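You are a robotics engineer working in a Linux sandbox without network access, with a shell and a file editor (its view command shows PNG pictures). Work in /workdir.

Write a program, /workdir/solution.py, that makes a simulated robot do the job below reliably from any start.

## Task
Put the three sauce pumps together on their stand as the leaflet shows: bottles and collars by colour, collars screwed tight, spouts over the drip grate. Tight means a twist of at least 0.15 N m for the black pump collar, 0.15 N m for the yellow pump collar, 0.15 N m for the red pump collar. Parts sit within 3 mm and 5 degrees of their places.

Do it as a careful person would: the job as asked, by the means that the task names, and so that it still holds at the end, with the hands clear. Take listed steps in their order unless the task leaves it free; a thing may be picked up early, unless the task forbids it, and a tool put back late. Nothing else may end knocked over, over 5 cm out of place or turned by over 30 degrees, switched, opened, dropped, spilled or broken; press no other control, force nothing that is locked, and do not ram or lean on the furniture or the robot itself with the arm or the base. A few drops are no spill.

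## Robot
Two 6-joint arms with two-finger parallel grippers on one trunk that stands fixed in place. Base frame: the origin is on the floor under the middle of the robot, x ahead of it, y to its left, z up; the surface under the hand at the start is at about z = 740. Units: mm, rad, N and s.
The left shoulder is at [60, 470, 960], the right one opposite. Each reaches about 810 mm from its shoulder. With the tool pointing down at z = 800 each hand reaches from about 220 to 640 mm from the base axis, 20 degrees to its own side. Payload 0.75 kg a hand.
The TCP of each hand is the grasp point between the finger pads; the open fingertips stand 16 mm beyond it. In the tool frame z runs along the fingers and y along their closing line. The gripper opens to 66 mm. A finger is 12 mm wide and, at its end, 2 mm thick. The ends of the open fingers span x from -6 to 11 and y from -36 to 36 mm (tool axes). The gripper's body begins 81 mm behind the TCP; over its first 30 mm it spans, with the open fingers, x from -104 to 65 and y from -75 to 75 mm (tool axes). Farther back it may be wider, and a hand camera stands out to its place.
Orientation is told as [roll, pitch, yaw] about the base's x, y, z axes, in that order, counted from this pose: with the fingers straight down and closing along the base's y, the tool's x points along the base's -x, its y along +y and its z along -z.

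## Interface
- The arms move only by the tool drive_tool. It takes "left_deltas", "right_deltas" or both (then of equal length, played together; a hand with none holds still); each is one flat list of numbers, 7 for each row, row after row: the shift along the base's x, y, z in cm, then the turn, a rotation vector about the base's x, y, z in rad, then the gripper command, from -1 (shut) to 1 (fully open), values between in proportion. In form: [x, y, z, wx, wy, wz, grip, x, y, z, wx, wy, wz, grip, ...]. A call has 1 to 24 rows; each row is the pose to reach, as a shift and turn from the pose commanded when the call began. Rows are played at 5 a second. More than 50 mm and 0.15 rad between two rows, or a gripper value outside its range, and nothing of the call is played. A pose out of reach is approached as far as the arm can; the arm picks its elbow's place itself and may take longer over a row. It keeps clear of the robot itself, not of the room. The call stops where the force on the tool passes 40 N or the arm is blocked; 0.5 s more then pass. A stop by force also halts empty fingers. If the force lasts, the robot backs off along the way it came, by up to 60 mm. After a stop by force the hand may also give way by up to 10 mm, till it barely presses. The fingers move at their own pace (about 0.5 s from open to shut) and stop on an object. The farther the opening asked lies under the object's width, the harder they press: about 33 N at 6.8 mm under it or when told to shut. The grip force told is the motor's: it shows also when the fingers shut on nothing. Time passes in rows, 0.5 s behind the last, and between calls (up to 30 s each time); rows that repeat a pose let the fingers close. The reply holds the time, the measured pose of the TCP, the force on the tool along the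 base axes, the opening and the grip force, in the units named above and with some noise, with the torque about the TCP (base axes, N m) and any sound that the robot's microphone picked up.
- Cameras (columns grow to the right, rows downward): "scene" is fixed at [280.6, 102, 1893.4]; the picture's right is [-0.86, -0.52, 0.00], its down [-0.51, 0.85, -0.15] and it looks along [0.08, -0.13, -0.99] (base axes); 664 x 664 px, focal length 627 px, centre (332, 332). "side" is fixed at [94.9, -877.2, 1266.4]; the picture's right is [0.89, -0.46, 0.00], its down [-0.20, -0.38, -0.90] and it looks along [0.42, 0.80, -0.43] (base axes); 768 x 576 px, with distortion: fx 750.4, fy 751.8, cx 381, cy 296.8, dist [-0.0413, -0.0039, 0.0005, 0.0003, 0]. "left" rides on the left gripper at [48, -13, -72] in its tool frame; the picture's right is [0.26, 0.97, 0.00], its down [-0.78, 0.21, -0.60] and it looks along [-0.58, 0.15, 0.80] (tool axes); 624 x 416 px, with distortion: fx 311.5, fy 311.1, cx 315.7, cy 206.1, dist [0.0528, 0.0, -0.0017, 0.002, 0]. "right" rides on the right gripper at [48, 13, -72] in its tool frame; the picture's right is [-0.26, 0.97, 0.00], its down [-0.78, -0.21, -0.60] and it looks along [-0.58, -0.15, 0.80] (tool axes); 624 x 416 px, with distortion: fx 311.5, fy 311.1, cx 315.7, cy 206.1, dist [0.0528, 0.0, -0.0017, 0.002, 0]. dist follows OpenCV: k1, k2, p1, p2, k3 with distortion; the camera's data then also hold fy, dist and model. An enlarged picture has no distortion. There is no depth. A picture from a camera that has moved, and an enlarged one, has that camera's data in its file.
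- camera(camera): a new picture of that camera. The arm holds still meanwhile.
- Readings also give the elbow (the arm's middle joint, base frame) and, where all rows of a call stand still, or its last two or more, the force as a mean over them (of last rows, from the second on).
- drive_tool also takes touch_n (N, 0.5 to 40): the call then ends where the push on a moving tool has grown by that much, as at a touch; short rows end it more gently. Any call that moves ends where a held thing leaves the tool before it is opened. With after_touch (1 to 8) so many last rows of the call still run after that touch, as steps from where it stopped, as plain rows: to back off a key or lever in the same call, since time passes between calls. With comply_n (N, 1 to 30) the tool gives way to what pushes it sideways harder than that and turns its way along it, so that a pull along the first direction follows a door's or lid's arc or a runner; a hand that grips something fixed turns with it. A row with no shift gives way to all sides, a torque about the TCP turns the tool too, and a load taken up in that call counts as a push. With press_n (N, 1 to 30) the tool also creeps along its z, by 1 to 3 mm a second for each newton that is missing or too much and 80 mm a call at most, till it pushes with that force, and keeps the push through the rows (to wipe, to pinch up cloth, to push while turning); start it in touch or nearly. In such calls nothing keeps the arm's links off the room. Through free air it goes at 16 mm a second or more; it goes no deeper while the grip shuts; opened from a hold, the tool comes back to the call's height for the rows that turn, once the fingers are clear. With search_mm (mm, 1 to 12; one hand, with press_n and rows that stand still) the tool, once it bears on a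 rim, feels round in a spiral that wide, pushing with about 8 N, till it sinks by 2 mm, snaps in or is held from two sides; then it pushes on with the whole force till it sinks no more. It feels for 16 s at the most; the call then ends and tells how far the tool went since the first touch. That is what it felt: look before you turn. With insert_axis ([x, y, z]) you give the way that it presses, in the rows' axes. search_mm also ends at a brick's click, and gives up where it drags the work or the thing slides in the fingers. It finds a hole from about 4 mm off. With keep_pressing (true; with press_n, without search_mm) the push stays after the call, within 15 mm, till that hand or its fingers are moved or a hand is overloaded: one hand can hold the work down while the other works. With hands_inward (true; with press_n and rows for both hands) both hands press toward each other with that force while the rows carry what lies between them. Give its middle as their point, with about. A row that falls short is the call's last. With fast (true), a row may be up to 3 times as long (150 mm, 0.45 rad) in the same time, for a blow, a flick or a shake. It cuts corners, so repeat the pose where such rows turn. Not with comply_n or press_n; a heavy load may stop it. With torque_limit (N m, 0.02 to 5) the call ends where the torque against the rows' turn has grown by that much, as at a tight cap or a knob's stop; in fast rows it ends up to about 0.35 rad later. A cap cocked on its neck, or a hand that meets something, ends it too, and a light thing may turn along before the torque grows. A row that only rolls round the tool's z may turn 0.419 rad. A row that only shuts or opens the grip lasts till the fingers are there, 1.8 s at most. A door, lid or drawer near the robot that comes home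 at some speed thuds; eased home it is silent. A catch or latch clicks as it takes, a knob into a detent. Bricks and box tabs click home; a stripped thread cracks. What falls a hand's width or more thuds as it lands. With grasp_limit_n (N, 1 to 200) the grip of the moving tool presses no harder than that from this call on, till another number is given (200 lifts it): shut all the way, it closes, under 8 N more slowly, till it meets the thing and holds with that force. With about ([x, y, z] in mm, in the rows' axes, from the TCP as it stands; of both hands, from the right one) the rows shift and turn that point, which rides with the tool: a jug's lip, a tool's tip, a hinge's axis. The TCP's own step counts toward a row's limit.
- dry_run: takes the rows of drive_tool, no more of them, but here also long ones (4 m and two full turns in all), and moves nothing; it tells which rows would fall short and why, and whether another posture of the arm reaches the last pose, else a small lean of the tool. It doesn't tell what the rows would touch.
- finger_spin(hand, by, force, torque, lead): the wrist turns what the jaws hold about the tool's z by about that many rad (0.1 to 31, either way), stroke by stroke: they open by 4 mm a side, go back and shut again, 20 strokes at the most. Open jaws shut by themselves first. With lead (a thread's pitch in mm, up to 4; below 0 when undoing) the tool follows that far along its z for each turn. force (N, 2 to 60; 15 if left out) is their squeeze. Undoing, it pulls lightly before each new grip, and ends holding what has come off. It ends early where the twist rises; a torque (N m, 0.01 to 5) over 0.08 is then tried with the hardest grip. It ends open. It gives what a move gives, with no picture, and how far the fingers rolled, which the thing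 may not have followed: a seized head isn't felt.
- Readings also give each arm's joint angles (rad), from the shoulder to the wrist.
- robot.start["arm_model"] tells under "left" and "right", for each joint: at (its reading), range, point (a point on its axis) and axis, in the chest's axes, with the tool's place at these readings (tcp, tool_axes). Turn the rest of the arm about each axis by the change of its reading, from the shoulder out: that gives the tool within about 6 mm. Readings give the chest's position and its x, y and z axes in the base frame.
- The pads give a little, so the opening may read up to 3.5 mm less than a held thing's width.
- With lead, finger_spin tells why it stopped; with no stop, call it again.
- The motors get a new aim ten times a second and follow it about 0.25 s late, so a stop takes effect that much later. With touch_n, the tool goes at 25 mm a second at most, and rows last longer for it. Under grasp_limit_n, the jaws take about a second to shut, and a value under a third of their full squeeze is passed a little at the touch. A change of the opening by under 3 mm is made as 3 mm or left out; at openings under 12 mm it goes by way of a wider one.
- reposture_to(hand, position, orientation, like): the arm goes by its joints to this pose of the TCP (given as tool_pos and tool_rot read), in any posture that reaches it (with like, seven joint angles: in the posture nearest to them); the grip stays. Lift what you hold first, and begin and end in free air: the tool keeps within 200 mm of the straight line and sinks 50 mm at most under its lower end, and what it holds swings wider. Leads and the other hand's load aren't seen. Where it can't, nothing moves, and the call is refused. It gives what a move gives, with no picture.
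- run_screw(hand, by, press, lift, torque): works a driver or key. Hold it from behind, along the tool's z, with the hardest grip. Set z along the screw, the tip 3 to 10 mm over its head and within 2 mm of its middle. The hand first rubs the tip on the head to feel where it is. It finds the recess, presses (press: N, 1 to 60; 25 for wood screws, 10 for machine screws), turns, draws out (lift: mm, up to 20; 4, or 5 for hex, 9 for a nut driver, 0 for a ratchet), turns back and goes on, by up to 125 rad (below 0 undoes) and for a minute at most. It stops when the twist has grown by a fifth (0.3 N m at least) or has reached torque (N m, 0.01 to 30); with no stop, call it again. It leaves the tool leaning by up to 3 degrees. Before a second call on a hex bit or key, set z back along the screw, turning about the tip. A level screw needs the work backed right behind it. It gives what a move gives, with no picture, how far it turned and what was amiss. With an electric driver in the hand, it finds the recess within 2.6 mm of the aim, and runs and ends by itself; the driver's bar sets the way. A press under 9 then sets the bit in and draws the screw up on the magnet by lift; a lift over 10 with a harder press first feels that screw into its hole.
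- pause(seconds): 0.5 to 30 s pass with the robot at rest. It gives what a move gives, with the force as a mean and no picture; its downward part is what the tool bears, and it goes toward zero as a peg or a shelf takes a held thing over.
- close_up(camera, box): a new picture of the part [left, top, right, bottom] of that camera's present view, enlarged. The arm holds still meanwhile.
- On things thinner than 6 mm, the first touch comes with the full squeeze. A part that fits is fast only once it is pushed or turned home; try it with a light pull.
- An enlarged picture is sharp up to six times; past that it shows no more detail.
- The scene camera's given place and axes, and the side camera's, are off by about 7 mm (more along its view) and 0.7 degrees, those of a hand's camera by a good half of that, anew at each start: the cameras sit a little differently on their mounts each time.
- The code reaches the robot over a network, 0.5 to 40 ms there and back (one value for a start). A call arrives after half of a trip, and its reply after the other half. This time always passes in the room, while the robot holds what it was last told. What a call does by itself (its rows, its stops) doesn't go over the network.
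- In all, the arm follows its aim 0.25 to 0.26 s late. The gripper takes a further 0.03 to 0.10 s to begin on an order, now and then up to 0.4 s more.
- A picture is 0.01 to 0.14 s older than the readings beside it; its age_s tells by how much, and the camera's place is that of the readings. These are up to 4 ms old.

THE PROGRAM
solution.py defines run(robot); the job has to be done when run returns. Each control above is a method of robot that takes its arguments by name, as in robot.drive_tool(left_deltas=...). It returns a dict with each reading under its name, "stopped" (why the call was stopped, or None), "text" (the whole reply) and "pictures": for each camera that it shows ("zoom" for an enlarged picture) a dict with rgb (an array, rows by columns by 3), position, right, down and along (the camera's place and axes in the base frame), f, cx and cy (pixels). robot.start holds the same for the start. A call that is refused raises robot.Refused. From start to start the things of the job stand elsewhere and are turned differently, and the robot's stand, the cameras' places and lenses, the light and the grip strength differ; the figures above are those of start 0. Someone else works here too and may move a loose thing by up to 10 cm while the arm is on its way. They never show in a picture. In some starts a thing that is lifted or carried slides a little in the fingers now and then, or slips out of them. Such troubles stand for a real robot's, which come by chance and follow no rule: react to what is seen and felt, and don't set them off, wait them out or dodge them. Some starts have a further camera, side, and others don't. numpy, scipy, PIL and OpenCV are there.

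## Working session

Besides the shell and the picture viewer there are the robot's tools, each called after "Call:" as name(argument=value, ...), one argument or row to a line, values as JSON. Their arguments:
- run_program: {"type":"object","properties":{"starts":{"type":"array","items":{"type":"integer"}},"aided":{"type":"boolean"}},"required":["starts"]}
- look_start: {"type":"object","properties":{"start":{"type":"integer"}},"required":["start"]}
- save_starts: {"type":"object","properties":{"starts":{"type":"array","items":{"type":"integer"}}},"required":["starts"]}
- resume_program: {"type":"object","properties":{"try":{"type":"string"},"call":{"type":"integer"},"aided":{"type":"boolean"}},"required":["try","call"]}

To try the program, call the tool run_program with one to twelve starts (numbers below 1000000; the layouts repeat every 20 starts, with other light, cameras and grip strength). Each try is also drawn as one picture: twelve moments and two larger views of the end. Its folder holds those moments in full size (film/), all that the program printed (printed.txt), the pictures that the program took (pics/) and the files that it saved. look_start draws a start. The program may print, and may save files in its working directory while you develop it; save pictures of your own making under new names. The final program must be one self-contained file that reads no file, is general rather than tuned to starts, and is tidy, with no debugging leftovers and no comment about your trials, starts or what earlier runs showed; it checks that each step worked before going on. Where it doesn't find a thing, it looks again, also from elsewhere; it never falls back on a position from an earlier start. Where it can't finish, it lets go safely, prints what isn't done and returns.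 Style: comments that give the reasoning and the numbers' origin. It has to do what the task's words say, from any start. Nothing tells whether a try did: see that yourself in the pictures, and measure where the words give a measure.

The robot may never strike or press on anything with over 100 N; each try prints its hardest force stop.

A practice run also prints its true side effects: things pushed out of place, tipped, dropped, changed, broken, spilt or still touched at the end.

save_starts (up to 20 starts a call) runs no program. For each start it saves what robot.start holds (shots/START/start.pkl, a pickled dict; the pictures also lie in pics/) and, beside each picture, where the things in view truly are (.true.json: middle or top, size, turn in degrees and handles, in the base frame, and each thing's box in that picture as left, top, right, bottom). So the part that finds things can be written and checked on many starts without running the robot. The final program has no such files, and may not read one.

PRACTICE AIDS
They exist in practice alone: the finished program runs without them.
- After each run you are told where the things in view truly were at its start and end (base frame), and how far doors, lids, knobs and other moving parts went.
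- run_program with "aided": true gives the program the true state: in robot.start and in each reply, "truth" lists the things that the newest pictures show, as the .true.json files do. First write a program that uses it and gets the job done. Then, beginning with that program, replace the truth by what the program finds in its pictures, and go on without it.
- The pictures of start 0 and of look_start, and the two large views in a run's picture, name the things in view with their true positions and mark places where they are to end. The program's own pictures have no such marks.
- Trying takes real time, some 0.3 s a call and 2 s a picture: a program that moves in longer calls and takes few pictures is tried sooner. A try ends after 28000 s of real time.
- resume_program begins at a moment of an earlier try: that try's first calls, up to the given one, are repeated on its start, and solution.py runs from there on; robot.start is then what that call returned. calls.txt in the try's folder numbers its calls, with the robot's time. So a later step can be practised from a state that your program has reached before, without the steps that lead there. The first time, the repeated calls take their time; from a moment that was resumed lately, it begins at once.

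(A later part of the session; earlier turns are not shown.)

```bash
cd /workdir && cat src/i_fitting.py dev/devtools.py dev/j1.py dev/j2.py dev/e11.py
```

```text
# ---------------------------------------------------------------------------
# Fitting the parts. The clearances are about half a millimetre, so the held
# part and its opening are seen together by both hands' cameras, from two sides.
# ---------------------------------------------------------------------------

class Fitter(Handler):
    def hosts(self, kind, pump):
        """What a part goes into; the first is the easier to see."""
        world = self.world
        below = {GUTTER: [], GRATE: [GUTTER], BOTTLE: [], BARREL: [BOTTLE], SPRING: [BOTTLE, BARREL],
                 COLLAR: [BOTTLE], HEAD: [BOTTLE, COLLAR]}[kind]
        return [world.stand] * (BOTTLE not in below) + [world.fitted(k, pump) for k in below]

    def targets(self, kind, pump):
        """The highest poses in which the part may be let go."""
        poses = shifted(self.world.seat(kind, pump) @ kind.turns(free=kind is HEAD), Z * (kind.mouth - kind.entry))
        if kind is HEAD:
            heads = [(part.shape, part.T) for part in self.world.parts if part.fitted and part.kind is HEAD]
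            poses = poses[[clearance([(kind.shape, shifted(T, Z * -10))], heads, 8) >= 8 for T in poses]]
        return poses

    def in_the_way(self, looker, *but):
        """All that may hide something from this hand's camera, except its own fingers."""
        loads = [arm.load for arm in self.arms.values()]
        held = [(arm.load.shape, arm.carried) for arm in self.arms.values() if arm.load and arm.load not in but]
        return self.world.shapes(*loads, *but) + held + self.planner.other(looker).body()[:4]

    def registered(self, looker, hosts, mouth, point, half):
        """A picture, moved along with the arm that took it so that the hosts are where it shows
        them; None if it does not show them. The cameras point up to a degree off; that turn is
        kept for the next picture from nearly the same posture."""
        picture = looker.picture(point, half)
        q, R = looker.aim
        moved = min(np.abs(looker.q - q).max() / 0.3, 1) ** 0.5
        picture.move(turn_about(mouth, R if moved < 1 else np.eye(3)))
        for host in hosts:
            shape, others, first = host.kind.landmark, self.in_the_way(looker, host), host is hosts[0]
            if first:
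                T = fit(shape, host.T, [picture], freedom(0.5 + 2.5 * moved, 0.002 + 0.01 * moved), others)
            else:
                T = polish(shape, host.T, [picture], freedom([0.5, 0.5, 0.2], 0.0005), others, (1.0, 0.7, 0.5, 0.4))
            score, M = picture.agreement(shape, T, others), host.T @ inverse(T)
            note("  register", looker.hand, host.name, round(score, 2), apply(M, mouth) - mouth, rotvec(M[:3, :3]) * 57)
            if first and score < 0.25:
                show("unregistered", [picture], [(shape, T)])
                return None
            if score >= 0.25:
                picture.move(M)
                looker.base = looker.base + apply(M, mouth) - mouth
        looker.base_at_stand = looker.base
        looker.aim = looker.q, picture.T[:3, :3] @ (looker.tool @ looker.mount)[:3, :3].T
        return picture

    def locate(self, part, guess, lookers, hosts, mouth, point, half, shift, tilt):
        """The part's pose relative to its hosts, as the cameras show it, and how well it fits."""
        pictures = []
        for looker in lookers:
            if picture := self.registered(looker, hosts, mouth, point, half):
                pictures.append((looker, picture))
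        if not pictures:
            raise Trouble(f"the {hosts[0].name} is not where it was")
        guess = guess()
        for looker, picture in pictures:
            # The gutter's shape is solid, and would hide the grate that lies in it.
            picture.blockers += self.in_the_way(looker, part, *hosts[1:] * (part.kind is GRATE))
        pictures, shape = [picture for _, picture in pictures], part.kind.landmark
        T = untwisted(part.kind, fit(shape, guess, pictures, looseness(part.kind, guess, shift, tilt)), guess)
        scores = np.array([picture.agreement(shape, T) for picture in pictures])
        note("  locate", part.name, scores, gap(guess, T) * [1, 1, 1, 57, 57, 57])
        show("locate", pictures, [(shape, T)] + [(host.kind.landmark, host.T) for host in hosts])
        return T, scores.max()

    def sight(self, arm, lookers, hosts, seat, slack):
        """Find how the held part stands to the opening that it goes into."""
        part = arm.load
        mouth, middle = seat[:3, 3] + Z * part.kind.mouth, apply(arm.carried, part.shape.middle)
        half = max(norm(middle - mouth) / 2 + part.shape.radius * 0.8 + 10, 45) * (1.5 if part.kind is BOTTLE else 1)
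        T, score = self.locate(part, lambda: arm.carried, lookers, hosts, mouth, (mouth + middle) / 2, half,
                               slack, min(slack / part.shape.radius, 0.12))
        if score < 0.25:
            raise Trouble(f"the {part.name} is not in the fingers as it was")
        arm.grasp = inverse(T) @ arm.tool
        note("sight", part.name, "to seat", gap(T, seat) * [1, 1, 1, 57, 57, 57])

    def observer_for(self, arm, marks, distance):
        """Bring the other hand's camera to see these points from the side; those that can look."""
        observer = self.planner.other(arm)
        q, cost = self.planner.viewpoint(observer, marks, distance, 1.1, unit((marks.mean(0) - (arm.tool @ arm.mount)[:3, 3]) * [1, 1, 0]))
        note("observer", cost)
        if q is None:
            return [arm]
        self.planner.travel(observer, q)
        return [arm, observer]

    def insert(self, arm, pump):
        world, planner, part = self.world, self.planner, arm.load
        kind, hosts = part.kind, self.hosts(part.kind, pump)
        for each in self.arms.values():
            each.base = each.base_at_stand
        targets = self.targets(kind, pump)
        costs = planner.place_costs(arm, arm.grasp[None], targets, kind.entry + 20)[0]
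        if kind is HEAD:
            costs += 0.2 * np.array([angle(T[:3, 0], world.stand.T[:3, 0]) for T in targets])
        target = next((targets[k] for k in np.argsort(costs) if costs[k] < np.inf
                       and planner.room_at(arm, part, targets[k], arm.grasp, arm.width)), None)
        if target is None:
            raise Trouble(f"the {part.name} cannot be put in as it is held")
        seat = shifted(target, Z * (kind.entry - kind.mouth))
        over = shifted(seat, Z * kind.mouth)
        planner.travel(arm, posture(arm.base, shifted(over, Z * 20) @ arm.grasp))
        foot = part.shape.corners[apply(seat, part.shape.corners)[:, 2] < seat[2, 3] + 3][::3]
        lookers = self.observer_for(arm, np.vstack([apply(shifted(over, Z * up), foot) for up in (2, 10)]), 170 + part.shape.radius / 2)
        checkpoint(self, "above", arm=arm.hand, pump=pump, seat=seat, lookers=[a.hand for a in lookers], foot=foot)
        self.put_in(arm, lookers, pump, seat, foot)

    def put_in(self, arm, lookers, pump, seat, foot):
        world, planner, part = self.world, self.planner, arm.load
        kind, hosts = part.kind, self.hosts(part.kind, pump)
        over = shifted(seat, Z * kind.mouth)
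        self.sight(arm, lookers, hosts, seat, 3)
        for attempt in range(5):
            arm.close_in(shifted(over, Z * 10) @ arm.grasp, 1.0, 3, apply(inverse(arm.grasp), foot))
            self.sight(arm, lookers, hosts, seat, 1.2)
            if kind in (GUTTER, GRATE):
                self.hook_in(arm, seat, foot)
                break
            # It is let go as low as the fingers can come.
            height = next((h for h in np.arange(0, kind.mouth - kind.entry) if planner.hand_fits(
                arm, shifted(seat, Z * h) @ arm.grasp, min(arm.width + 8, OPEN), world.shapes(part))), kind.mouth - kind.entry)
            arm.close_in(shifted(over, Z * 3) @ arm.grasp, 0.6, 5, apply(inverse(arm.grasp), foot))
            note("  hover", gap(arm.carried, over) * [1, 1, 1, 57, 57, 57])
            self.lower(arm, shifted(seat, Z * height), foot)
            self.sight(arm, lookers, hosts, seat, 1.5)
            depth = over[2, 3] - (apply(arm.carried, foot) - apply(seat, foot))[:, 2].mean() - seat[2, 3]
            note("  depth", depth, "wanted", kind.mouth - height)
            if depth > kind.entry - 1.7:
                break
            self.lift(arm, 15 + max(depth, 0))
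        else:
            raise Trouble(f"the {part.name} does not go in")
        checkpoint(self, "in", arm=arm.hand, pump=pump, seat=seat, lookers=[a.hand for a in lookers], foot=foot)
        self.let_go(arm)
        self.check(part, lookers, pump, seat)

    def hook_in(self, arm, seat, foot):
        """A long part's place is seen well across it but poorly along it. So the end that the
        camera sees goes in first, 4 mm short, and is slid against the end of the opening. A light
        grip lets the part swivel when that end lands, so that it does not bend the wrist aside."""
        kind, points = arm.load.kind, apply(inverse(arm.grasp), foot)
        ahead = -seat[:3, 0] * np.sign(seat[:3, 0] @ arm.tool[:3, 0])
        across = np.cross(Z, ahead)
        tilted = shifted(turn_about(seat[:3, 3], rotation(across * (kind.mouth + 1.5) / kind.shape.half[0])) @ seat, -4 * ahead)
        arm.close_in(shifted(tilted, Z * (2 * kind.mouth + 4)) @ arm.grasp, 0.7, 5, points)
        note("  hook", gap(arm.carried, tilted) * [1, 1, 1, 57, 57, 57])
        arm.grip(0, grasp_limit_n=5)
        self.lower(arm, shifted(tilted, Z * kind.mouth), foot)
        arm.nudge(np.r_[9 * ahead + across * (gap(arm.carried, seat)[:3] @ across), 0, 0, 0], rows=4)
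        note("  slid", gap(arm.carried, seat) * [1, 1, 1, 57, 57, 57], arm.width)
        # Loose between the fingers, it is swept to both sides, and drops off a rim that it rests on.
        arm.grip(arm.width + 6, grasp_limit_n=200)
        arm.nudge(np.zeros(6), then=[across * s for s in (3, 6, 6, 0, -3, -6, -6, 0)])
        note("  swept", gap(arm.carried, seat) * [1, 1, 1, 57, 57, 57], arm.width)

    def lower(self, arm, target, foot):
        """Feel the held part down to a pose. The command stays at most 4 mm under the reading,
        which presses with about 10 N. Pressed on a rim a part sticks, so there it ends."""
        stalls, points = 0, apply(inverse(arm.grasp), foot)
        for _ in range(30):
            miss, before = gap(arm.carried, target), arm.carried[2, 3]
            if miss[2] > -0.8 or stalls > 1:
                return
            off, turn = (apply(target, foot) - apply(arm.carried, foot)).mean(0), 0.6 * miss[3:]
            stride = min(-miss[2] + 0.3, 3 if before - target[2, 3] < 12 or arm.load.kind is not BARREL else 8)
            shift = np.r_[np.clip(0.8 * off[:2], -1.5, 1.5), -stride - 0.7 - arm.lead[2]] - np.cross(turn, arm.tool[:3, :3] @ points.mean(0))
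            arm.nudge(np.r_[shift, turn])
            stalls = stalls + 1 if before - arm.carried[2, 3] < 0.5 else 0
            note("    lower", gap(arm.carried, target) * [1, 1, 1, 57, 57, 57], "lead", arm.lead[:3], stalls)

    def check(self, part, lookers, pump, seat):
        kind, hosts = part.kind, self.hosts(part.kind, pump)
        part.T = seat
        top = apply(seat, part.shape.middle) + Z * part.shape.half[2] * 0.6
        T, score = self.locate(part, lambda: seat, lookers, hosts, top, top, max(part.shape.radius + 10, 45),
                               [1.5, 1.5, 4], min(3 / part.shape.radius, 0.08))
        note("check", part.name, score, gap(seat, T) * [1, 1, 1, 57, 57, 57])
        part.fitted, part.pump = True, pump

    def fit_part(self, kind, pump):
        world, planner = self.world, self.planner
        parts = [part for part in world.parts if part.kind is kind and not part.fitted and part.T is not None
                 and (part.tint not in POCKETS or kind is GUTTER or part.tint == pump)]
        if not parts:
            raise Trouble(f"no {kind.name} is in sight")
        targets, lift = self.targets(kind, pump), kind.entry + 20
        plans = [planner.plan(part, targets, lift) for part in parts]
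        note("plans", [p and (p.arm.hand, round(float(p.cost), 2)) for p in plans])
        part, plan = min(zip(parts, plans), key=lambda pair: pair[1].cost if pair[1] else np.inf)
        for _ in range(3):
            picture = self.look_at(part, [plan.arm] if plan else self.arms.values())
            plan = planner.plan(part, targets, lift)
            if plan:
                break
            self.regrasp(part, targets, lift)
        else:
            raise Trouble(f"no hand can bring the {part.name} to its place")
        self.take(plan, picture)
        self.lift(plan.arm)
        self.insert(plan.arm, pump)


class Job(Fitter):
    pass


STEPS = [(GUTTER, None), (GRATE, None), *itertools.product((BOTTLE, BARREL, SPRING, COLLAR, HEAD), POCKETS)]


# ---- dev only ----
import pickle, time, os, sys
class Rec:
    """Wraps the robot: logs calls, times and truth."""
    def __init__(self, robot):
        self._r=robot; self.start=robot.start; self.Refused=robot.Refused; self.n=0; self.log=open('trace.txt','a'); self.t=robot.start.get('t',0); self.truth=robot.start.get('truth')
    def __getattr__(self,name):
        f=getattr(self._r,name)
        def call(**kw):
            self.n+=1
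            r=f(**kw)
            self.t=r.get('t',self.t)
            if r.get('truth'): self.truth=r['truth']
            extra=[l for l in r['text'].split('\n') if not l.startswith(('left_','right_','t:','chest','left joints allow','right joints allow'))]
            opts={k:(v if not k.endswith('deltas') else len(v)//7) for k,v in kw.items() if k not in('box','like','orientation')}
            hs=[h for h in SIDE if h+'_deltas' in kw or kw.get('hand')==h]
            st=' '.join(f"{h[0]}:{r[h+'_tool_pos']} F{r[h+'_wrist_force']} w{r[h+'_width']}" for h in hs if h+'_tool_pos' in r)
            self.log.write(f"#{self.n} t{self.t} {name} {opts} {st} {r['stopped'] or ''} {extra if name not in ('camera','close_up') else ''}\n"); self.log.flush()
            return r
        return call
def plain(o):
    if isinstance(o,Picture): return {'__pic__':{k:plain(v) for k,v in o.__dict__.items() if k in ('T','focal','centre','rgb','size','motors','tool','hand','width','hands')}}
    if isinstance(o,dict): return {k:plain(v) for k,v in o.items()}
    if isinstance(o,(list,tuple)): return [plain(v) for v in o]
    return o
def unplain(o):
    if isinstance(o,dict) and '__pic__' in o:
        p=Picture.__new__(Picture); p.__dict__.update(o['__pic__']); p.blockers=[]; p.known=[]; p.covered=[]; p.white=None
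        if hasattr(p,'K'): p.focal=p.K[0,0]; p.centre=p.K[:2,2]-.5+(.5*p.focal/311.5 if hasattr(p,'hand') else 0)
        if hasattr(p,'tool'): p.blockers=fingers(p.tool,p.width)
        return p
    if isinstance(o,dict): return {k:unplain(v) for k,v in o.items()}
    if isinstance(o,list): return [unplain(v) for v in o]
    return o
def save(name,obj):
    pickle.dump(plain(obj),open(name+'.pkl','wb'))
def load(f): return unplain(pickle.load(open(f,'rb')))
def cal_state(scene,arms): return dict(scene=scene.whole.T,**{h:(a.offsets,a.mount,a.told_mount) for h,a in arms.items()})
np.set_printoptions(precision=2,suppress=True,linewidth=170)

_log=None; _shown=0; _robot=None
def note(*words):
    global _log
    if _log is None: _log=open('log.txt','a')
    print(f"[{_robot.n if _robot else 0} t{_robot.t if _robot else 0:.0f} c{time.process_time():.0f}]",*words,file=_log,flush=True)
def drawn(P,items,count=900):
    im=np.uint8(255*(P.rgb/255)**.8)
    for k,(s,T) in enumerate(items):
        pts,_=P.outline(s,T,[o for j,o in enumerate(items) if j!=k],count if k==0 else count//2)
        for u in P.pixels(pts): im[int(np.clip(round(u[1]),0,im.shape[0]-1)),int(np.clip(round(u[0]),0,im.shape[1]-1))]=(0,255,0) if k==0 else (0,200,255)
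    return im
def show(name,pictures,shapes):
    global _shown
    _shown+=1; os.makedirs('show',exist_ok=True); tag=f'show/{_robot.n if _robot else 0:04d}_{name}'
    cv2.imwrite(tag+'.jpg',np.hstack([drawn(P,shapes) for P in pictures])[:,:,::-1],[cv2.IMWRITE_JPEG_QUALITY,90])
    pickle.dump(dict(pics=[(cv2.imencode('.png',P.rgb)[1],P.focal,P.centre,P.T,[(ALLSHAPES.index(s),T) for s,T in P.blockers]) for P in pictures],
                     shapes=[(ALLSHAPES.index(s),T) for s,T in shapes],
                     world=[(ALLSHAPES.index(s),T) for s,T in _robot.job.world.shapes()] if _robot else []),open(tag+'.pkl','wb'))
KINDS=[STAND,GUTTER,GRATE,BOTTLE,BARREL,SPRING,COLLAR,HEAD,BOARD,RACK,LEAFLET]
ALLSHAPES=[k.shape for k in KINDS]+FINGERS+[PALM,ARM_TUBE]+[k.landmark for k in KINDS]
def unshow(f):
    d=pickle.load(open(f,'rb')); g=lambda l:[(ALLSHAPES[i],T) for i,T in l]
    return [Picture(cv2.imdecode(b,1),f,c,T,g(bl)) for b,f,c,T,bl in d['pics']],g(d['shapes']),g(d['world'])
def checkpoint(job,name,**extra):
    w=job.world; os.makedirs('state',exist_ok=True)
    arms={h:{k:(w.things.index(v) if isinstance(v,Thing) else v) for k,v in a.__dict__.items() if k not in('robot','lens','reply')} for h,a in job.arms.items()}
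    things=[{k:(bool(v) if k=='view' else v) for k,v in t.__dict__.items() if k not in('kind','shape')} for t in w.things]
    lens={h:(a.lens.focal,a.lens.centre,a.lens.size) for h,a in job.arms.items()}
    W=job.scene.whole
    pickle.dump(dict(arms=arms,things=things,lens=lens,front=w.front,scene=(W.focal,W.centre,W.size,W.T),extra=extra,truth=_robot.truth),open(f'state/{_robot.n:04d}_{name}.pkl','wb'))
    note('CHECKPOINT',name,_robot.n)
def restore(robot,f):
    d=pickle.load(open(f,'rb')); job=Job.__new__(Job); job.robot=robot
    blank=lambda f,c,size,T: Picture(np.zeros((size[1],size[0],3),np.uint8),f,c,T)
    job.scene=SceneCamera.__new__(SceneCamera); job.scene.robot=robot; job.scene.whole=blank(*d['scene'])
    job.world=w=World(job.scene,d['things'][0]['T']); w.front=d['front']
    for t,s in zip(w.things,d['things']): t.__dict__.update(s)
    job.arms={}
    for h,s in d['arms'].items():
        a=job.arms[h]=Arm.__new__(Arm); a.__dict__.update(s); a.robot=robot; a.sure=s.get('sure',False); a.way=s.get('way',np.zeros(6)); a.lens=blank(*d['lens'][h],np.eye(4))
        a.load=None if a.load is None else w.things[a.load]
    job.planner=Planner(w,job.arms)
    return job,d['extra']
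def begin(robot,state=None):
    global _robot
    _robot=robot=Rec(robot)
    if state:
        robot.n=int(os.path.basename(state)[:4]); job,extra=restore(robot,state)
    else: job,extra=Job(robot),{}
    robot.job=job
    return job,extra

_note=note
def note(*words):
    if words and words[0] in('sight','check') and _robot and _robot.truth:
        w=_robot.job.world; t={}
        S=[i for i in _robot.truth if i['name']=='sauce stand']
        key=words[1].split()[-1]
        if S: _robot.S=S[0]
        S=getattr(_robot,'S',None)
        if S:
            near=[i for i in _robot.truth if key in i['name'] and norm(np.subtract(i['centre'],S['centre'])[:2])<150]
            words+=('TRUE',[(np.round(rz(-rad(S['yaw']))@(np.subtract(i['centre'],[*S['centre'][:2],740])),1).tolist(),i['yaw']-S['yaw'],i['tilt']) for i in near],)
    _note(*words)
def run(robot):
    job,_=begin(robot)
    job.prepare(); checkpoint(job,'surveyed')
    job.place_stand(); checkpoint(job,'stand')
    for kind,pump in STEPS[:12]:
        try: job.fit_part(kind,pump)
        except Trouble as t:
            note('TROUBLE',t)
            if any(a.load for a in job.arms.values()): return
            job.survey(); job.fit_part(kind,pump)
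        checkpoint(job,f'{kind.name}_{pump}')
import glob
def run(robot):
    run_,call,upto=open('/workdir/dev/resume.txt').read().split()
    f=sorted(glob.glob(f'/workdir/runs/{run_}/state/{int(call):04d}_*.pkl'))[0]
    job,e=begin(robot,f); A=job.arms; name=f.split('_')[-1][:-4]
    try:
        if name=='above': job.put_in(A[e['arm']],[A[h] for h in e['lookers']],e['pump'],e['seat'],e['foot'])
        for kind,pump in STEPS[:int(upto)]:
            if job.world.fitted(kind,pump): continue
            try: job.fit_part(kind,pump)
            except Trouble as t:
                note('TROUBLE',t)
                if any(a.load for a in job.arms.values()): raise
                job.survey(); job.fit_part(kind,pump)
            checkpoint(job,f'{kind.name}-{pump}')
    except Trouble as t:
        note('TROUBLE',t); checkpoint(job,'trouble')
def _run(robot):
    robot=Rec(robot); A={h:Arm(robot,h) for h in SIDE}; rng=np.random.default_rng(0)
    follow_together({a:[parked(h)] for h,a in A.items()})
    h='right'; a=A[h]; a.make_sure(); ends=[]
    for p,tilt,az,yaw,pt in (((400,-60,930),0.0,0,0.8,(0,0,25)),((400,20,940),0.6,0,0,(-10,0,20)),((420,50,950),1.3,0.8,0,(-75,0,10)),((330,-350,930),0,0,0,(0,0,0)),((680,-300,930),0.5,0,0.5,(0,0,0))):
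        p=np.array(p,float); r=heading(p-SHOULDER[h]); T=pose(p,rz(r+az)@ry(-tilt)@rz(yaw)@DOWN); pt=np.array([pt],float)
        assert workable(posture(a.base,T)) and workable(posture(a.base,shifted(T,Z*40)))
        a.follow([posture(a.base,shifted(T,Z*40))])
        for rep in range(4):
            a.straight(shifted(T,Z*30+np.r_[rng.normal(size=2)*4,0]),pace=.4); a.straight(shifted(T,Z*12+np.r_[rng.normal(size=2)*1.5,0]),pace=.4)
            TRACE.clear(); TRACE.append(-gap(a.tool@pose(pt[0]),T@pose(pt[0]))); a.close_in(shifted(T,Z*-4),pt[0],stride=2)
            R=rz(r); out=[v[:3]@R for v in TRACE]; ends+=out[-4:]
            f=lambda L:' '.join('(%.1f %.1f %.1f)'%tuple(v) for v in L)
            note(tilt,f(out),'rot%.0f'%(1000*norm(TRACE[-1][3:])))
        note('rms',np.sqrt(np.mean(np.square(ends),0))); ends=[]
def run(robot):
    try: _run(robot)
    except Exception as e: print(repr(e))
```

```bash
cd /workdir && cat src/f_world.py src/g_planning.py
```

```text
# ---------------------------------------------------------------------------
# What lies where, as the scene camera shows it
# ---------------------------------------------------------------------------

# Rectangles of the table (lowest and highest x, y). A thing is first sought on the side on which
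# it is laid out, or near where it was last seen, and then everywhere.
EVERYWHERE = np.array([[220.0, -600.0], [860.0, 640.0]])
MIDDLE, LEFT, RIGHT = np.array([[[340, -140], [640, 200]], [[270, 60], [830, 580]], [[240, -520], [800, 40]]], float)
FLOOR = Shape([block((-200, 1), (-900, 900), (-1, 0))])  # what shows beyond the table's front edge


class Thing:
    def __init__(self, kind, tint, zone):
        self.kind, self.shape, self.tint, self.zone = kind, kind.shape, tint, zone
        self.name = f"{tint} {kind.name}" if kind in (BOTTLE, COLLAR) else kind.name
        self.T = None       # its pose; None while it is not found
        self.guesses = []   # other poses that the picture would allow
        self.view = None    # that picture
        self.pump = None    # the colour of the pump that it is part of
        self.fitted = False

    @property
    def middle(self):
        return apply(self.T, self.shape.middle)


def levelled(kind, T):
    """A lying round thing's turn about its own axis is chosen so that its x is level."""
    level = np.cross(Z, T[:3, 2])
    return T if kind.symmetry or norm(level) < 0.3 else pose(T[:3, 3], frame(T[:3, 2], level))


def upright(shape, T):
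    """A pose that is nearly upright, made so; None for any other."""
    return stepped(shape, T, np.r_[0, 0, 0, np.cross(T[:3, 2], Z)]) if T[2, 2] > 0.97 else None


class World:
    def __init__(self, scene, leaflet):
        self.scene = scene
        self.leaflet, self.stand = Thing(LEAFLET, "any", None), Thing(STAND, "any", MIDDLE)
        self.rack, self.board = Thing(RACK, "wood", RIGHT), Thing(BOARD, "wood", LEFT)
        self.leaflet.T = leaflet
        self.parts = [Thing(GUTTER, "black", LEFT), Thing(GRATE, "grey", LEFT),
                      *[Thing(kind, colour, LEFT) for kind in (BOTTLE, COLLAR) for colour in POCKETS],
                      *[Thing(kind, tint, RIGHT) for kind, tint in ((BARREL, "grey"), (HEAD, "any"), (SPRING, "any")) for _ in POCKETS]]
        self.things = [self.leaflet, self.stand, self.rack, self.board, *self.parts]
        self.front = None  # a pose on the table's front edge, with x onto the table
        self.mirages = []  # kinds and places that a close look has shown to be something else

    def shapes(self, *but):
        return [(thing.shape, thing.T) for thing in self.things if thing.T is not None and thing not in but]

    def fitted(self, kind, pump=None):
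        return next((part for part in self.parts if part.fitted and part.kind is kind and part.pump == pump), None)

    def seat(self, kind, pump):
        return self.stand.T @ pose([*POCKETS.get(pump, (0, GUTTER_Y)), kind.seat])

    def move_stand(self, T):
        for part in self.parts:
            if part.fitted:
                part.T = T @ inverse(self.stand.T) @ part.T
        self.stand.T = T

    def in_sight(self, point):
        return self.scene.whole.inside(self.scene.whole.pixels(point), 45)

    def in_rack(self, T):
        """Whether a thing stands in one of the rack's holes, which go down to its board."""
        if self.rack.T is None or abs(T[2, 2]) < 0.98:
            return False
        holes = apply(self.rack.T, [(x, y, 0) for x, *_ in _rails for y in (-85, 0, 85)])
        return norm((holes - T[:3, 3])[:, :2], axis=1).min() < 9

    def rested(self, thing, T, eye):
        """One picture does not tell the height: T slid along the line of sight to the lowest
        place where the thing is clear of the table and of what is fixed on it."""
        ray = apply(T, thing.shape.middle) - eye
        ray = ray / ray[2]
        T = shifted(T, ray * (TABLE - apply(T, thing.shape.corners)[:, 2].min()))
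        if thing not in self.parts:
            return T
        if thing.kind in (BARREL, HEAD, SPRING) and self.in_rack(T):
            return shifted(T, ray * 8)
        fixed = self.shapes(self.leaflet, *[part for part in self.parts if not part.fitted])
        for lift in range(0, 170, 2):
            if clearance([(thing.shape, shifted(T, ray * lift))], fixed, 0) > -1.2:
                return shifted(T, ray * lift)
        return T

    def judged(self, view, thing, T):
        """How well a pose explains the picture's edges and colours; 0.35 and more is good."""
        part = view.around(apply(T, thing.shape.middle), thing.shape.radius + 8)
        off_colour = 1 - part.tinted(thing.tint, part.pixels(apply(T, thing.shape.core))).mean()
        return part.evidence(thing.shape, T, self.shapes(thing)) - 0.4 * off_colour

    def refined(self, view, thing, T):
        tilt = 0.001 if thing not in self.parts else 0.02 if thing.shape.radius > 100 else 0.18
        spread = freedom([2.5, 2.5, 0.01], [tilt, tilt, min(4 / thing.shape.radius, 0.6)])
        return self.rested(thing, fit(thing.shape, self.rested(thing, T, view.eye), [view], spread, self.shapes(thing)), view.eye)

    def find_front(self, view):
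        """The table's front edge: the straight line before the boards with the clearest step in colour."""
        boards = np.array([thing.T[:3, 3] for thing in (self.board, self.rack)])
        turn = heading(boards[0] - boards[1]) - np.pi / 2
        lines = [pose(boards.mean(0) - rz(turn + a) @ X * out, rz(turn + a)) for a in np.arange(-0.15, 0.15, 0.005) for out in range(170, 260, 2)]
        sides = block((-2.5, 2.5), np.arange(-440, 440, 20), [0]).reshape(2, -1, 3)
        u, v = np.clip(view.pixels([apply(T, sides) for T in lines]), 0, view.size - 1).astype(int).T
        colours = np.log(view.rgb[v, u] + 25.0)
        self.front = lines[norm(colours[:, 0] - colours[:, 1], axis=-1).mean(0).argmax()]

    def account(self, views):
        """Tell the views which edges belong to what has been found, or to the floor."""
        for view in views:
            view.known = self.shapes(self.leaflet, *self.parts)
            view.covered = self.shapes(self.stand, self.rack, self.board) + [(FLOOR, self.front)] * (self.front is not None)

    def spots(self, view, thing, zone, rests):
        """The likeliest places in a rectangle, best first."""
        counts = np.ceil((zone[1] - zone[0]) / (300 if thing.shape.radius > 60 else 200)).astype(int)
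        cell, found = (zone[1] - zone[0]) / counts, []
        for index in np.ndindex(*counts):
            found += spot(view, thing.kind, thing.tint, rests, zone[0] + cell * np.add(index, 0.5), cell.max() / 2, 6)
        return [T for _, T in sorted(found, key=lambda f: -f[0])]

    def fresh(self, view, thing, poses):
        """Those of the poses that are not on a thing found, a mirage, or a place just given."""
        places = [middle for kind, middle in self.mirages if kind is thing.kind]
        for T in poses:
            middle, core = apply(T, thing.shape.middle), apply(T, thing.shape.core)
            if all(norm((middle - place)[:2]) > 12 for place in places):
                beneath = view.on_plane(view.pixels(core), Z * (TABLE - 20))
                if hidden(beneath, view.eye, view.covered).mean() < 0.3:
                    places.append(middle)
                    yield T

    def find(self, views, things, zone, rests, enough):
        """Give these like things the best places in the zone, one after the other."""
        fine, rough = views[0], views[int(things[0].shape.radius > 60)]
        self.account(views)
        spots = self.spots(rough, things[0], zone, rests)
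        for thing in things:
            kind = thing.kind
            guesses = [self.refined(fine, thing, T) for T in itertools.islice(self.fresh(fine, thing, spots), 3)]
            scores = [self.judged(fine, thing, T) for T in guesses]
            if max(scores, default=0) < 0.6 * enough:
                return
            guesses, scores = [guesses[np.argmax(scores)]], [max(scores)]
            if thing in self.parts:
                # The place is sure sooner than the way it lies, so the other ways are tried there.
                ways = spot(rough, kind, thing.tint, [*kind.rests, *kind.odd_rests * int(scores[0] < 0.55)],
                            apply(guesses[0], kind.shape.middle)[:2], min(0.6 * kind.shape.radius + 4, 36), 1)
                guesses += [self.refined(fine, thing, T) for _, T in sorted(ways, key=lambda f: -f[0])[:5]]
                scores += [self.judged(fine, thing, T) for T in guesses[1:]]
            if max(scores) < enough:
                return
            thing.score, thing.guesses = max(scores), [guesses[k] for k in np.argsort(scores)[::-1] if scores[k] > 0.6 * max(scores)]
            thing.T = levelled(kind, thing.guesses[0])
            part = fine.around(thing.middle, kind.shape.radius + 35)
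            thing.view = Picture(part.rgb.copy(), part.focal, part.centre, part.T)
            if self.front is None and self.board.T is not None and self.rack.T is not None:
                self.find_front(views[1])
            self.account(views)

    def survey(self, pictures, but=()):
        """Check that each loose thing is where it was, and seek those that are not."""
        views = [from_above(pictures, EVERYWHERE[0] - 30, EVERYWHERE[1] + 30, scale) for scale in (2.0, 1.0)]
        loose = [thing for thing in self.things[1:] if not thing.fitted and thing not in but]
        for thing in loose:
            if thing.T is not None and self.judged(views[0], thing, thing.guesses[0]) < 0.7 * thing.score:
                thing.zone = np.clip(thing.middle[:2] + [[-130], [130]], *EVERYWHERE)
                thing.T = None
        for everywhere, odd, enough in ((False, False, 0.3), (False, True, 0.25), (True, False, 0.3), (True, True, 0.2)):
            for _, group in itertools.groupby(loose, lambda thing: (thing.kind, thing.tint)):
                lost = [thing for thing in group if thing.T is None]
                if lost:
                    zones, kind = np.vstack([thing.zone for thing in lost]), lost[0].kind
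                    self.find(views, lost, EVERYWHERE if everywhere else np.array([zones.min(0), zones.max(0)]),
                              [*kind.rests, *kind.odd_rests * odd], enough if kind.odd_rests else 0.2)


# ---------------------------------------------------------------------------
# Choosing grasps, viewpoints and ways that keep clear of everything
# ---------------------------------------------------------------------------

APPROACH = 45.0  # the straight way in to a grasp and out of it


@dataclasses.dataclass
class Plan:
    arm: Arm
    thing: Thing
    grasp: np.ndarray   # the tool's pose in the thing's frame
    width: float
    opening: float      # on the way in
    target: np.ndarray  # the thing's pose at the end
    cost: float


def lowest(shape, T):
    return (T[..., 2, None, :3] * shape.corners).sum(-1).min(-1) + T[..., 2, 3]


def effort(arm, tools, *nearby):
    """What tool poses cost: strain, tilt, and a closing line that is not level. It is infinite
    where the hand would be on the table, or the arm could not go on to the nearby poses."""
    q = posture(arm.base, tools)
    cost = strain(q) + 0.5 * np.arccos(np.clip(-tools[..., 2, 2], -1, 1)) ** 2 + 3 * np.abs(tools[..., 2, 1])
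    good = lowest(PALM, tools) > TABLE + 10
    for others in nearby:
        p = posture(arm.base, others)
        good &= workable(p) & (np.abs(p - q).max(-1) < 0.9)
    return np.where(good, cost, np.inf)


class Planner:
    def __init__(self, world, arms):
        self.world, self.arms = world, arms

    def other(self, arm):
        return next(a for a in self.arms.values() if a is not arm)

    def hand_fits(self, arm, tool, opening, obstacles, margin=1.0):
        """The fingers may come as near as margin; the rest of the arm, which nothing watches, 8 mm."""
        forearm = links(arm.base, posture(arm.base, tool))[0]
        return (clearance(fingers(tool, opening), obstacles, margin) >= margin
                and clearance([(PALM, tool), (ARM_TUBE, forearm)], obstacles, 8) >= 8)

    def opening_for(self, arm, thing, T, tool, width):
        """The widest opening at which the hand gets in to this grasp; None if there is none, or
        if the closing fingers would meet something else first."""
        around, own = self.world.shapes(thing), [(thing.shape, T)]
        if thing.kind is STAND:  # its pockets are no part of its shape
            own = []
        if not self.hand_fits(arm, tool, width, around):
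            return None
        for spare in (10, 7, 4.5):
            opening = min(width + 2 * spare, OPEN)
            if all(self.hand_fits(arm, backed(tool, back), opening, around + own) for back in (0, 12, 28, APPROACH)):
                return opening
        return None

    def room_at(self, arm, thing, target, grasp, width):
        """Whether the hand can set the thing down there, open and draw back."""
        around, tool = self.world.shapes(thing), target @ grasp
        return (self.hand_fits(arm, tool, min(width + 8, OPEN), around)
                and all(self.hand_fits(arm, T, min(width + 8, OPEN), around)
                        for T in (backed(tool, 20), backed(tool, APPROACH), shifted(tool, Z * APPROACH))))

    def pick_costs(self, arm, kind, T):
        tools = T @ kind.grasps[0]
        return effort(arm, tools, backed(tools, APPROACH), shifted(tools, Z * APPROACH)) + kind.grasps[2]

    def place_costs(self, arm, grasps, targets, lift):
        tools = targets @ grasps[:, None]
        return effort(arm, tools, backed(tools, APPROACH), shifted(tools, Z * lift))

    def plan(self, thing, targets, lift=APPROACH, extra=0.0, start=None, arms=None):
        """The cheapest way to take a thing and bring it to one of these poses from lift above;
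        extra is a cost for each of them. None if there is no way."""
        kind, start = thing.kind, thing.T if start is None else start
        grasps, widths, _ = kind.grasps
        options = []
        for arm in arms or self.arms.values():
            picks = self.pick_costs(arm, kind, start)
            chosen = np.argsort(picks)[:min(np.isfinite(picks).sum(), 500)]
            costs = picks[chosen, None] + self.place_costs(arm, grasps[chosen], targets, lift) + extra
            options += [(costs[i, k], arm, chosen[i], k) for i in range(len(chosen))
                        for k in np.argsort(costs[i])[:8] if costs[i, k] < np.inf]
        openings, best, checks = {}, None, 0
        for cost, arm, g, k in sorted(options, key=lambda option: option[0]):
            if (best and cost > best.cost) or checks > 700:
                break
            if (arm, g) not in openings:
                openings[arm, g] = self.opening_for(arm, thing, start, start @ grasps[g], widths[g])
                checks += 1
            if (opening := openings[arm, g]) is None:
                continue
            cost += 0.12 * (min(widths[g] + 20, OPEN) - opening)
            if not best or cost < best.cost:
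                checks += 1
                if self.room_at(arm, thing, targets[k], grasps[g], widths[g]):
                    best = Plan(arm, thing, grasps[g], widths[g], opening, targets[k], cost)
        return best

    def free_places(self, thing, keep_out=()):
        """Places on the bare table with room to set a thing down and take it up again, nearest first."""
        room = Shape([lathe((0, thing.shape.radius + 25), (30, thing.shape.radius + 25))])
        obstacles = [*self.world.shapes(thing), *keep_out]
        places = [self.world.front @ pose([x + thing.shape.radius, y, 0]) for x in range(45, 420, 35) for y in range(-665, 700, 35)]
        places.sort(key=lambda T: norm(T[:3, 3] - thing.middle))
        return (T[:2, 3] for T in places if np.all((T[:2, 3] > EVERYWHERE[0] + 50) & (T[:2, 3] < EVERYWHERE[1] - 50))
                and self.world.in_sight(T[:3, 3]) and clearance([(room, T)], obstacles, 0, 0) >= 0)

    def plan_by_table(self, thing, targets, lift, keep_out=()):
        """A way to set a thing down on the table so that it can then be brought to one of the
        targets. Where there is none, or there are no targets, it is set down to be easy to take."""
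        kind = thing.kind
        places = []
        for place in self.free_places(thing, keep_out):
            if all(norm(place - taken) > 100 for taken in places):
                places.append(place)
        stops = np.array([shifted(levelled(kind, T), Z * 2) for place in places[:10] for up in kind.rests[:kind.flat]
                          for T in resting(kind, up, place, rad(30), True)])
        if not len(stops):
            return None
        picks = {arm: np.array([self.pick_costs(arm, kind, T) for T in stops]) for arm in self.arms.values()}
        farness = norm(stops[:, :3, 3] - thing.middle, axis=1) / 1000
        if targets is not None:
            extra = farness + np.min([(costs + self.place_costs(arm, kind.grasps[0], targets, lift).min(1)).min(1)
                                      for arm, costs in picks.items()], 0)
            for _ in range(6):
                plan = self.plan(thing, stops, extra=extra)
                if plan is None:
                    break
                if self.plan(thing, targets, lift, start=shifted(plan.target, Z * -2)):
                    return plan
                extra[np.abs(stops - plan.target).sum((1, 2)).argmin()] = np.inf
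        # A thing that is upside down is best laid on its side, from where it can be stood up.
        return self.plan(thing, stops, extra=farness + np.min([costs.min(1) for costs in picks.values()], 0) - stops[:, 2, 2])

    def viewpoint(self, arm, marks, distance, slant, across=None, but=None):
        """A posture from which the hand's camera sees most of these points, from about this distance
        and angle from the vertical, and if it can, at right angles to the direction across."""
        point, beside = marks.mean(0), self.other(arm).body() * (across is not None)
        loads = [a.load for a in self.arms.values()]
        obstacles, screens = self.world.shapes(*loads), self.world.shapes(*loads, but) + beside[:4]
        options = list(itertools.product((1, 1.25, 1.6, 2.1), np.arange(0.1, 1.4, 0.16), np.arange(0, 6.2, 0.26), (-0.7, 0, 0.7)))
        sights = np.array([rz(bearing) @ ry(-lean) @ -Z for _, lean, bearing, _ in options])
        # The point is put 0.3 rad above the picture's middle, clear of the fingers.
        tools = np.array([pose(point - sight * distance * far, frame(sight, np.cross(sight, Z)) @ rz(roll) @ rx(-0.3))
                          for sight, (far, _, _, roll) in zip(sights, options)]) @ inverse(arm.mount)
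        q = posture(arm.base, tools)
        far, lean = np.transpose(options)[:2]
        costs = strain(q) + 1.5 * far + 1.5 * np.abs(lean - slant) + 0.25 * np.abs(q - arm.q).max(1)
        if across is not None:
            costs += 2.5 * (sights @ across) ** 2
        best = None, np.inf
        for k in np.argsort(np.nan_to_num(costs, nan=np.inf))[:700]:
            if not costs[k] < best[1]:
                break
            cost = costs[k] + 5 * hidden(marks, (tools[k] @ arm.mount)[:3, 3], screens).mean()
            if cost < best[1] and clearance(arm.body(q[k]), obstacles, 25) >= 25 and clearance(arm.body(q[k]), beside, 60) >= 60:
                best = q[k], cost
        return best

    def route(self, arm, q, obstacles):
        """Corners of a clear way to a posture: straight if it can be, else lifted by the shoulder,
        else folded in between. It keeps 20 mm from everything, or failing that, as much as it can."""
        ends, tight = [arm.q, q], []
        margins = [clearance(arm.body(end), obstacles, 20) for end in ends]
        for rank, (level, fold) in enumerate([*itertools.product((0, 800, 860, 920, 980), [0]), *itertools.product((0, 860, 980), (0.5, 1))]):
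            lows = [min(lowest(shape, T) for shape, T in arm.body(end)[1:]) for end in ends]
            first, last = (end - np.eye(6)[1] * min(max(level - low, 0) / norm(forward(0, end)[:2, 3]), 0.8) for end, low in zip(ends, lows))
            corners = [first, *[end + fold * (parked(arm.hand) - end) * [0, 1, 1, 0, 0, 0] for end in (first, last) if fold], last, q]
            path = along([arm.q, *corners])
            way = np.cumsum(norm(np.diff([forward(0, p)[:3, 3] for p in path], axis=0, prepend=[forward(0, arm.q)[:3, 3]]), axis=1))
            # Near its ends the way cannot be wider than they are.
            needed = np.minimum(20, np.minimum(margins[0] + 0.2 * way, margins[1] + 0.2 * (way[-1] - way)) - 2)
            gaps = np.array([clearance(arm.body(p), obstacles, least) for p, least in zip(path, needed)])
            if np.all(gaps >= needed):
                return corners
            if gaps.min() > min(*margins, 8) - 4:
                tight.append(((needed - gaps).sum() + rank, corners))
        return min(tight, key=lambda option: option[0])[1] if tight else None

    def travel(self, arm, q):
        """Go to a posture, after parking the other arm if it is in the way."""
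        other = self.other(arm)
        corners = self.route(arm, q, self.world.shapes(arm.load))
        if corners is None:
            raise Trouble(f"no clear way for the {arm.hand} arm")
        if any(clearance(arm.body(p), other.body(), 35, 0) < 35 for p in along([arm.q, *corners])):
            if other.load:
                corners = self.route(arm, q, self.world.shapes(arm.load, other.load) + other.body())
            else:
                self.park(other)
        if corners is None:
            raise Trouble(f"no way for the {arm.hand} arm past the other")
        arm.follow(corners)
        arm.make_sure()

    def park(self, *arms):
        """Where no way is clear by the model, the arm is lifted first."""
        moves = {}
        for arm in arms:
            if np.abs(arm.q - parked(arm.hand)).max() > 0.1:
                corners = self.route(arm, parked(arm.hand), self.world.shapes(arm.load) + self.other(arm).body())
                moves[arm] = corners or [arm.q - np.eye(6)[1] * 0.4, parked(arm.hand)]
        if moves:
            follow_together(moves)


def along(corners):
    """Joint vectors between these corners, so close that no part of the hand moves more than 25 mm."""
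    reach = np.array([650, 650, 500, 220, 220, 120])
    return [q for a, b in zip(corners, corners[1:]) for q in np.linspace(a, b, 2 + int(norm((b - a) * reach) / 25))[1:]]
```

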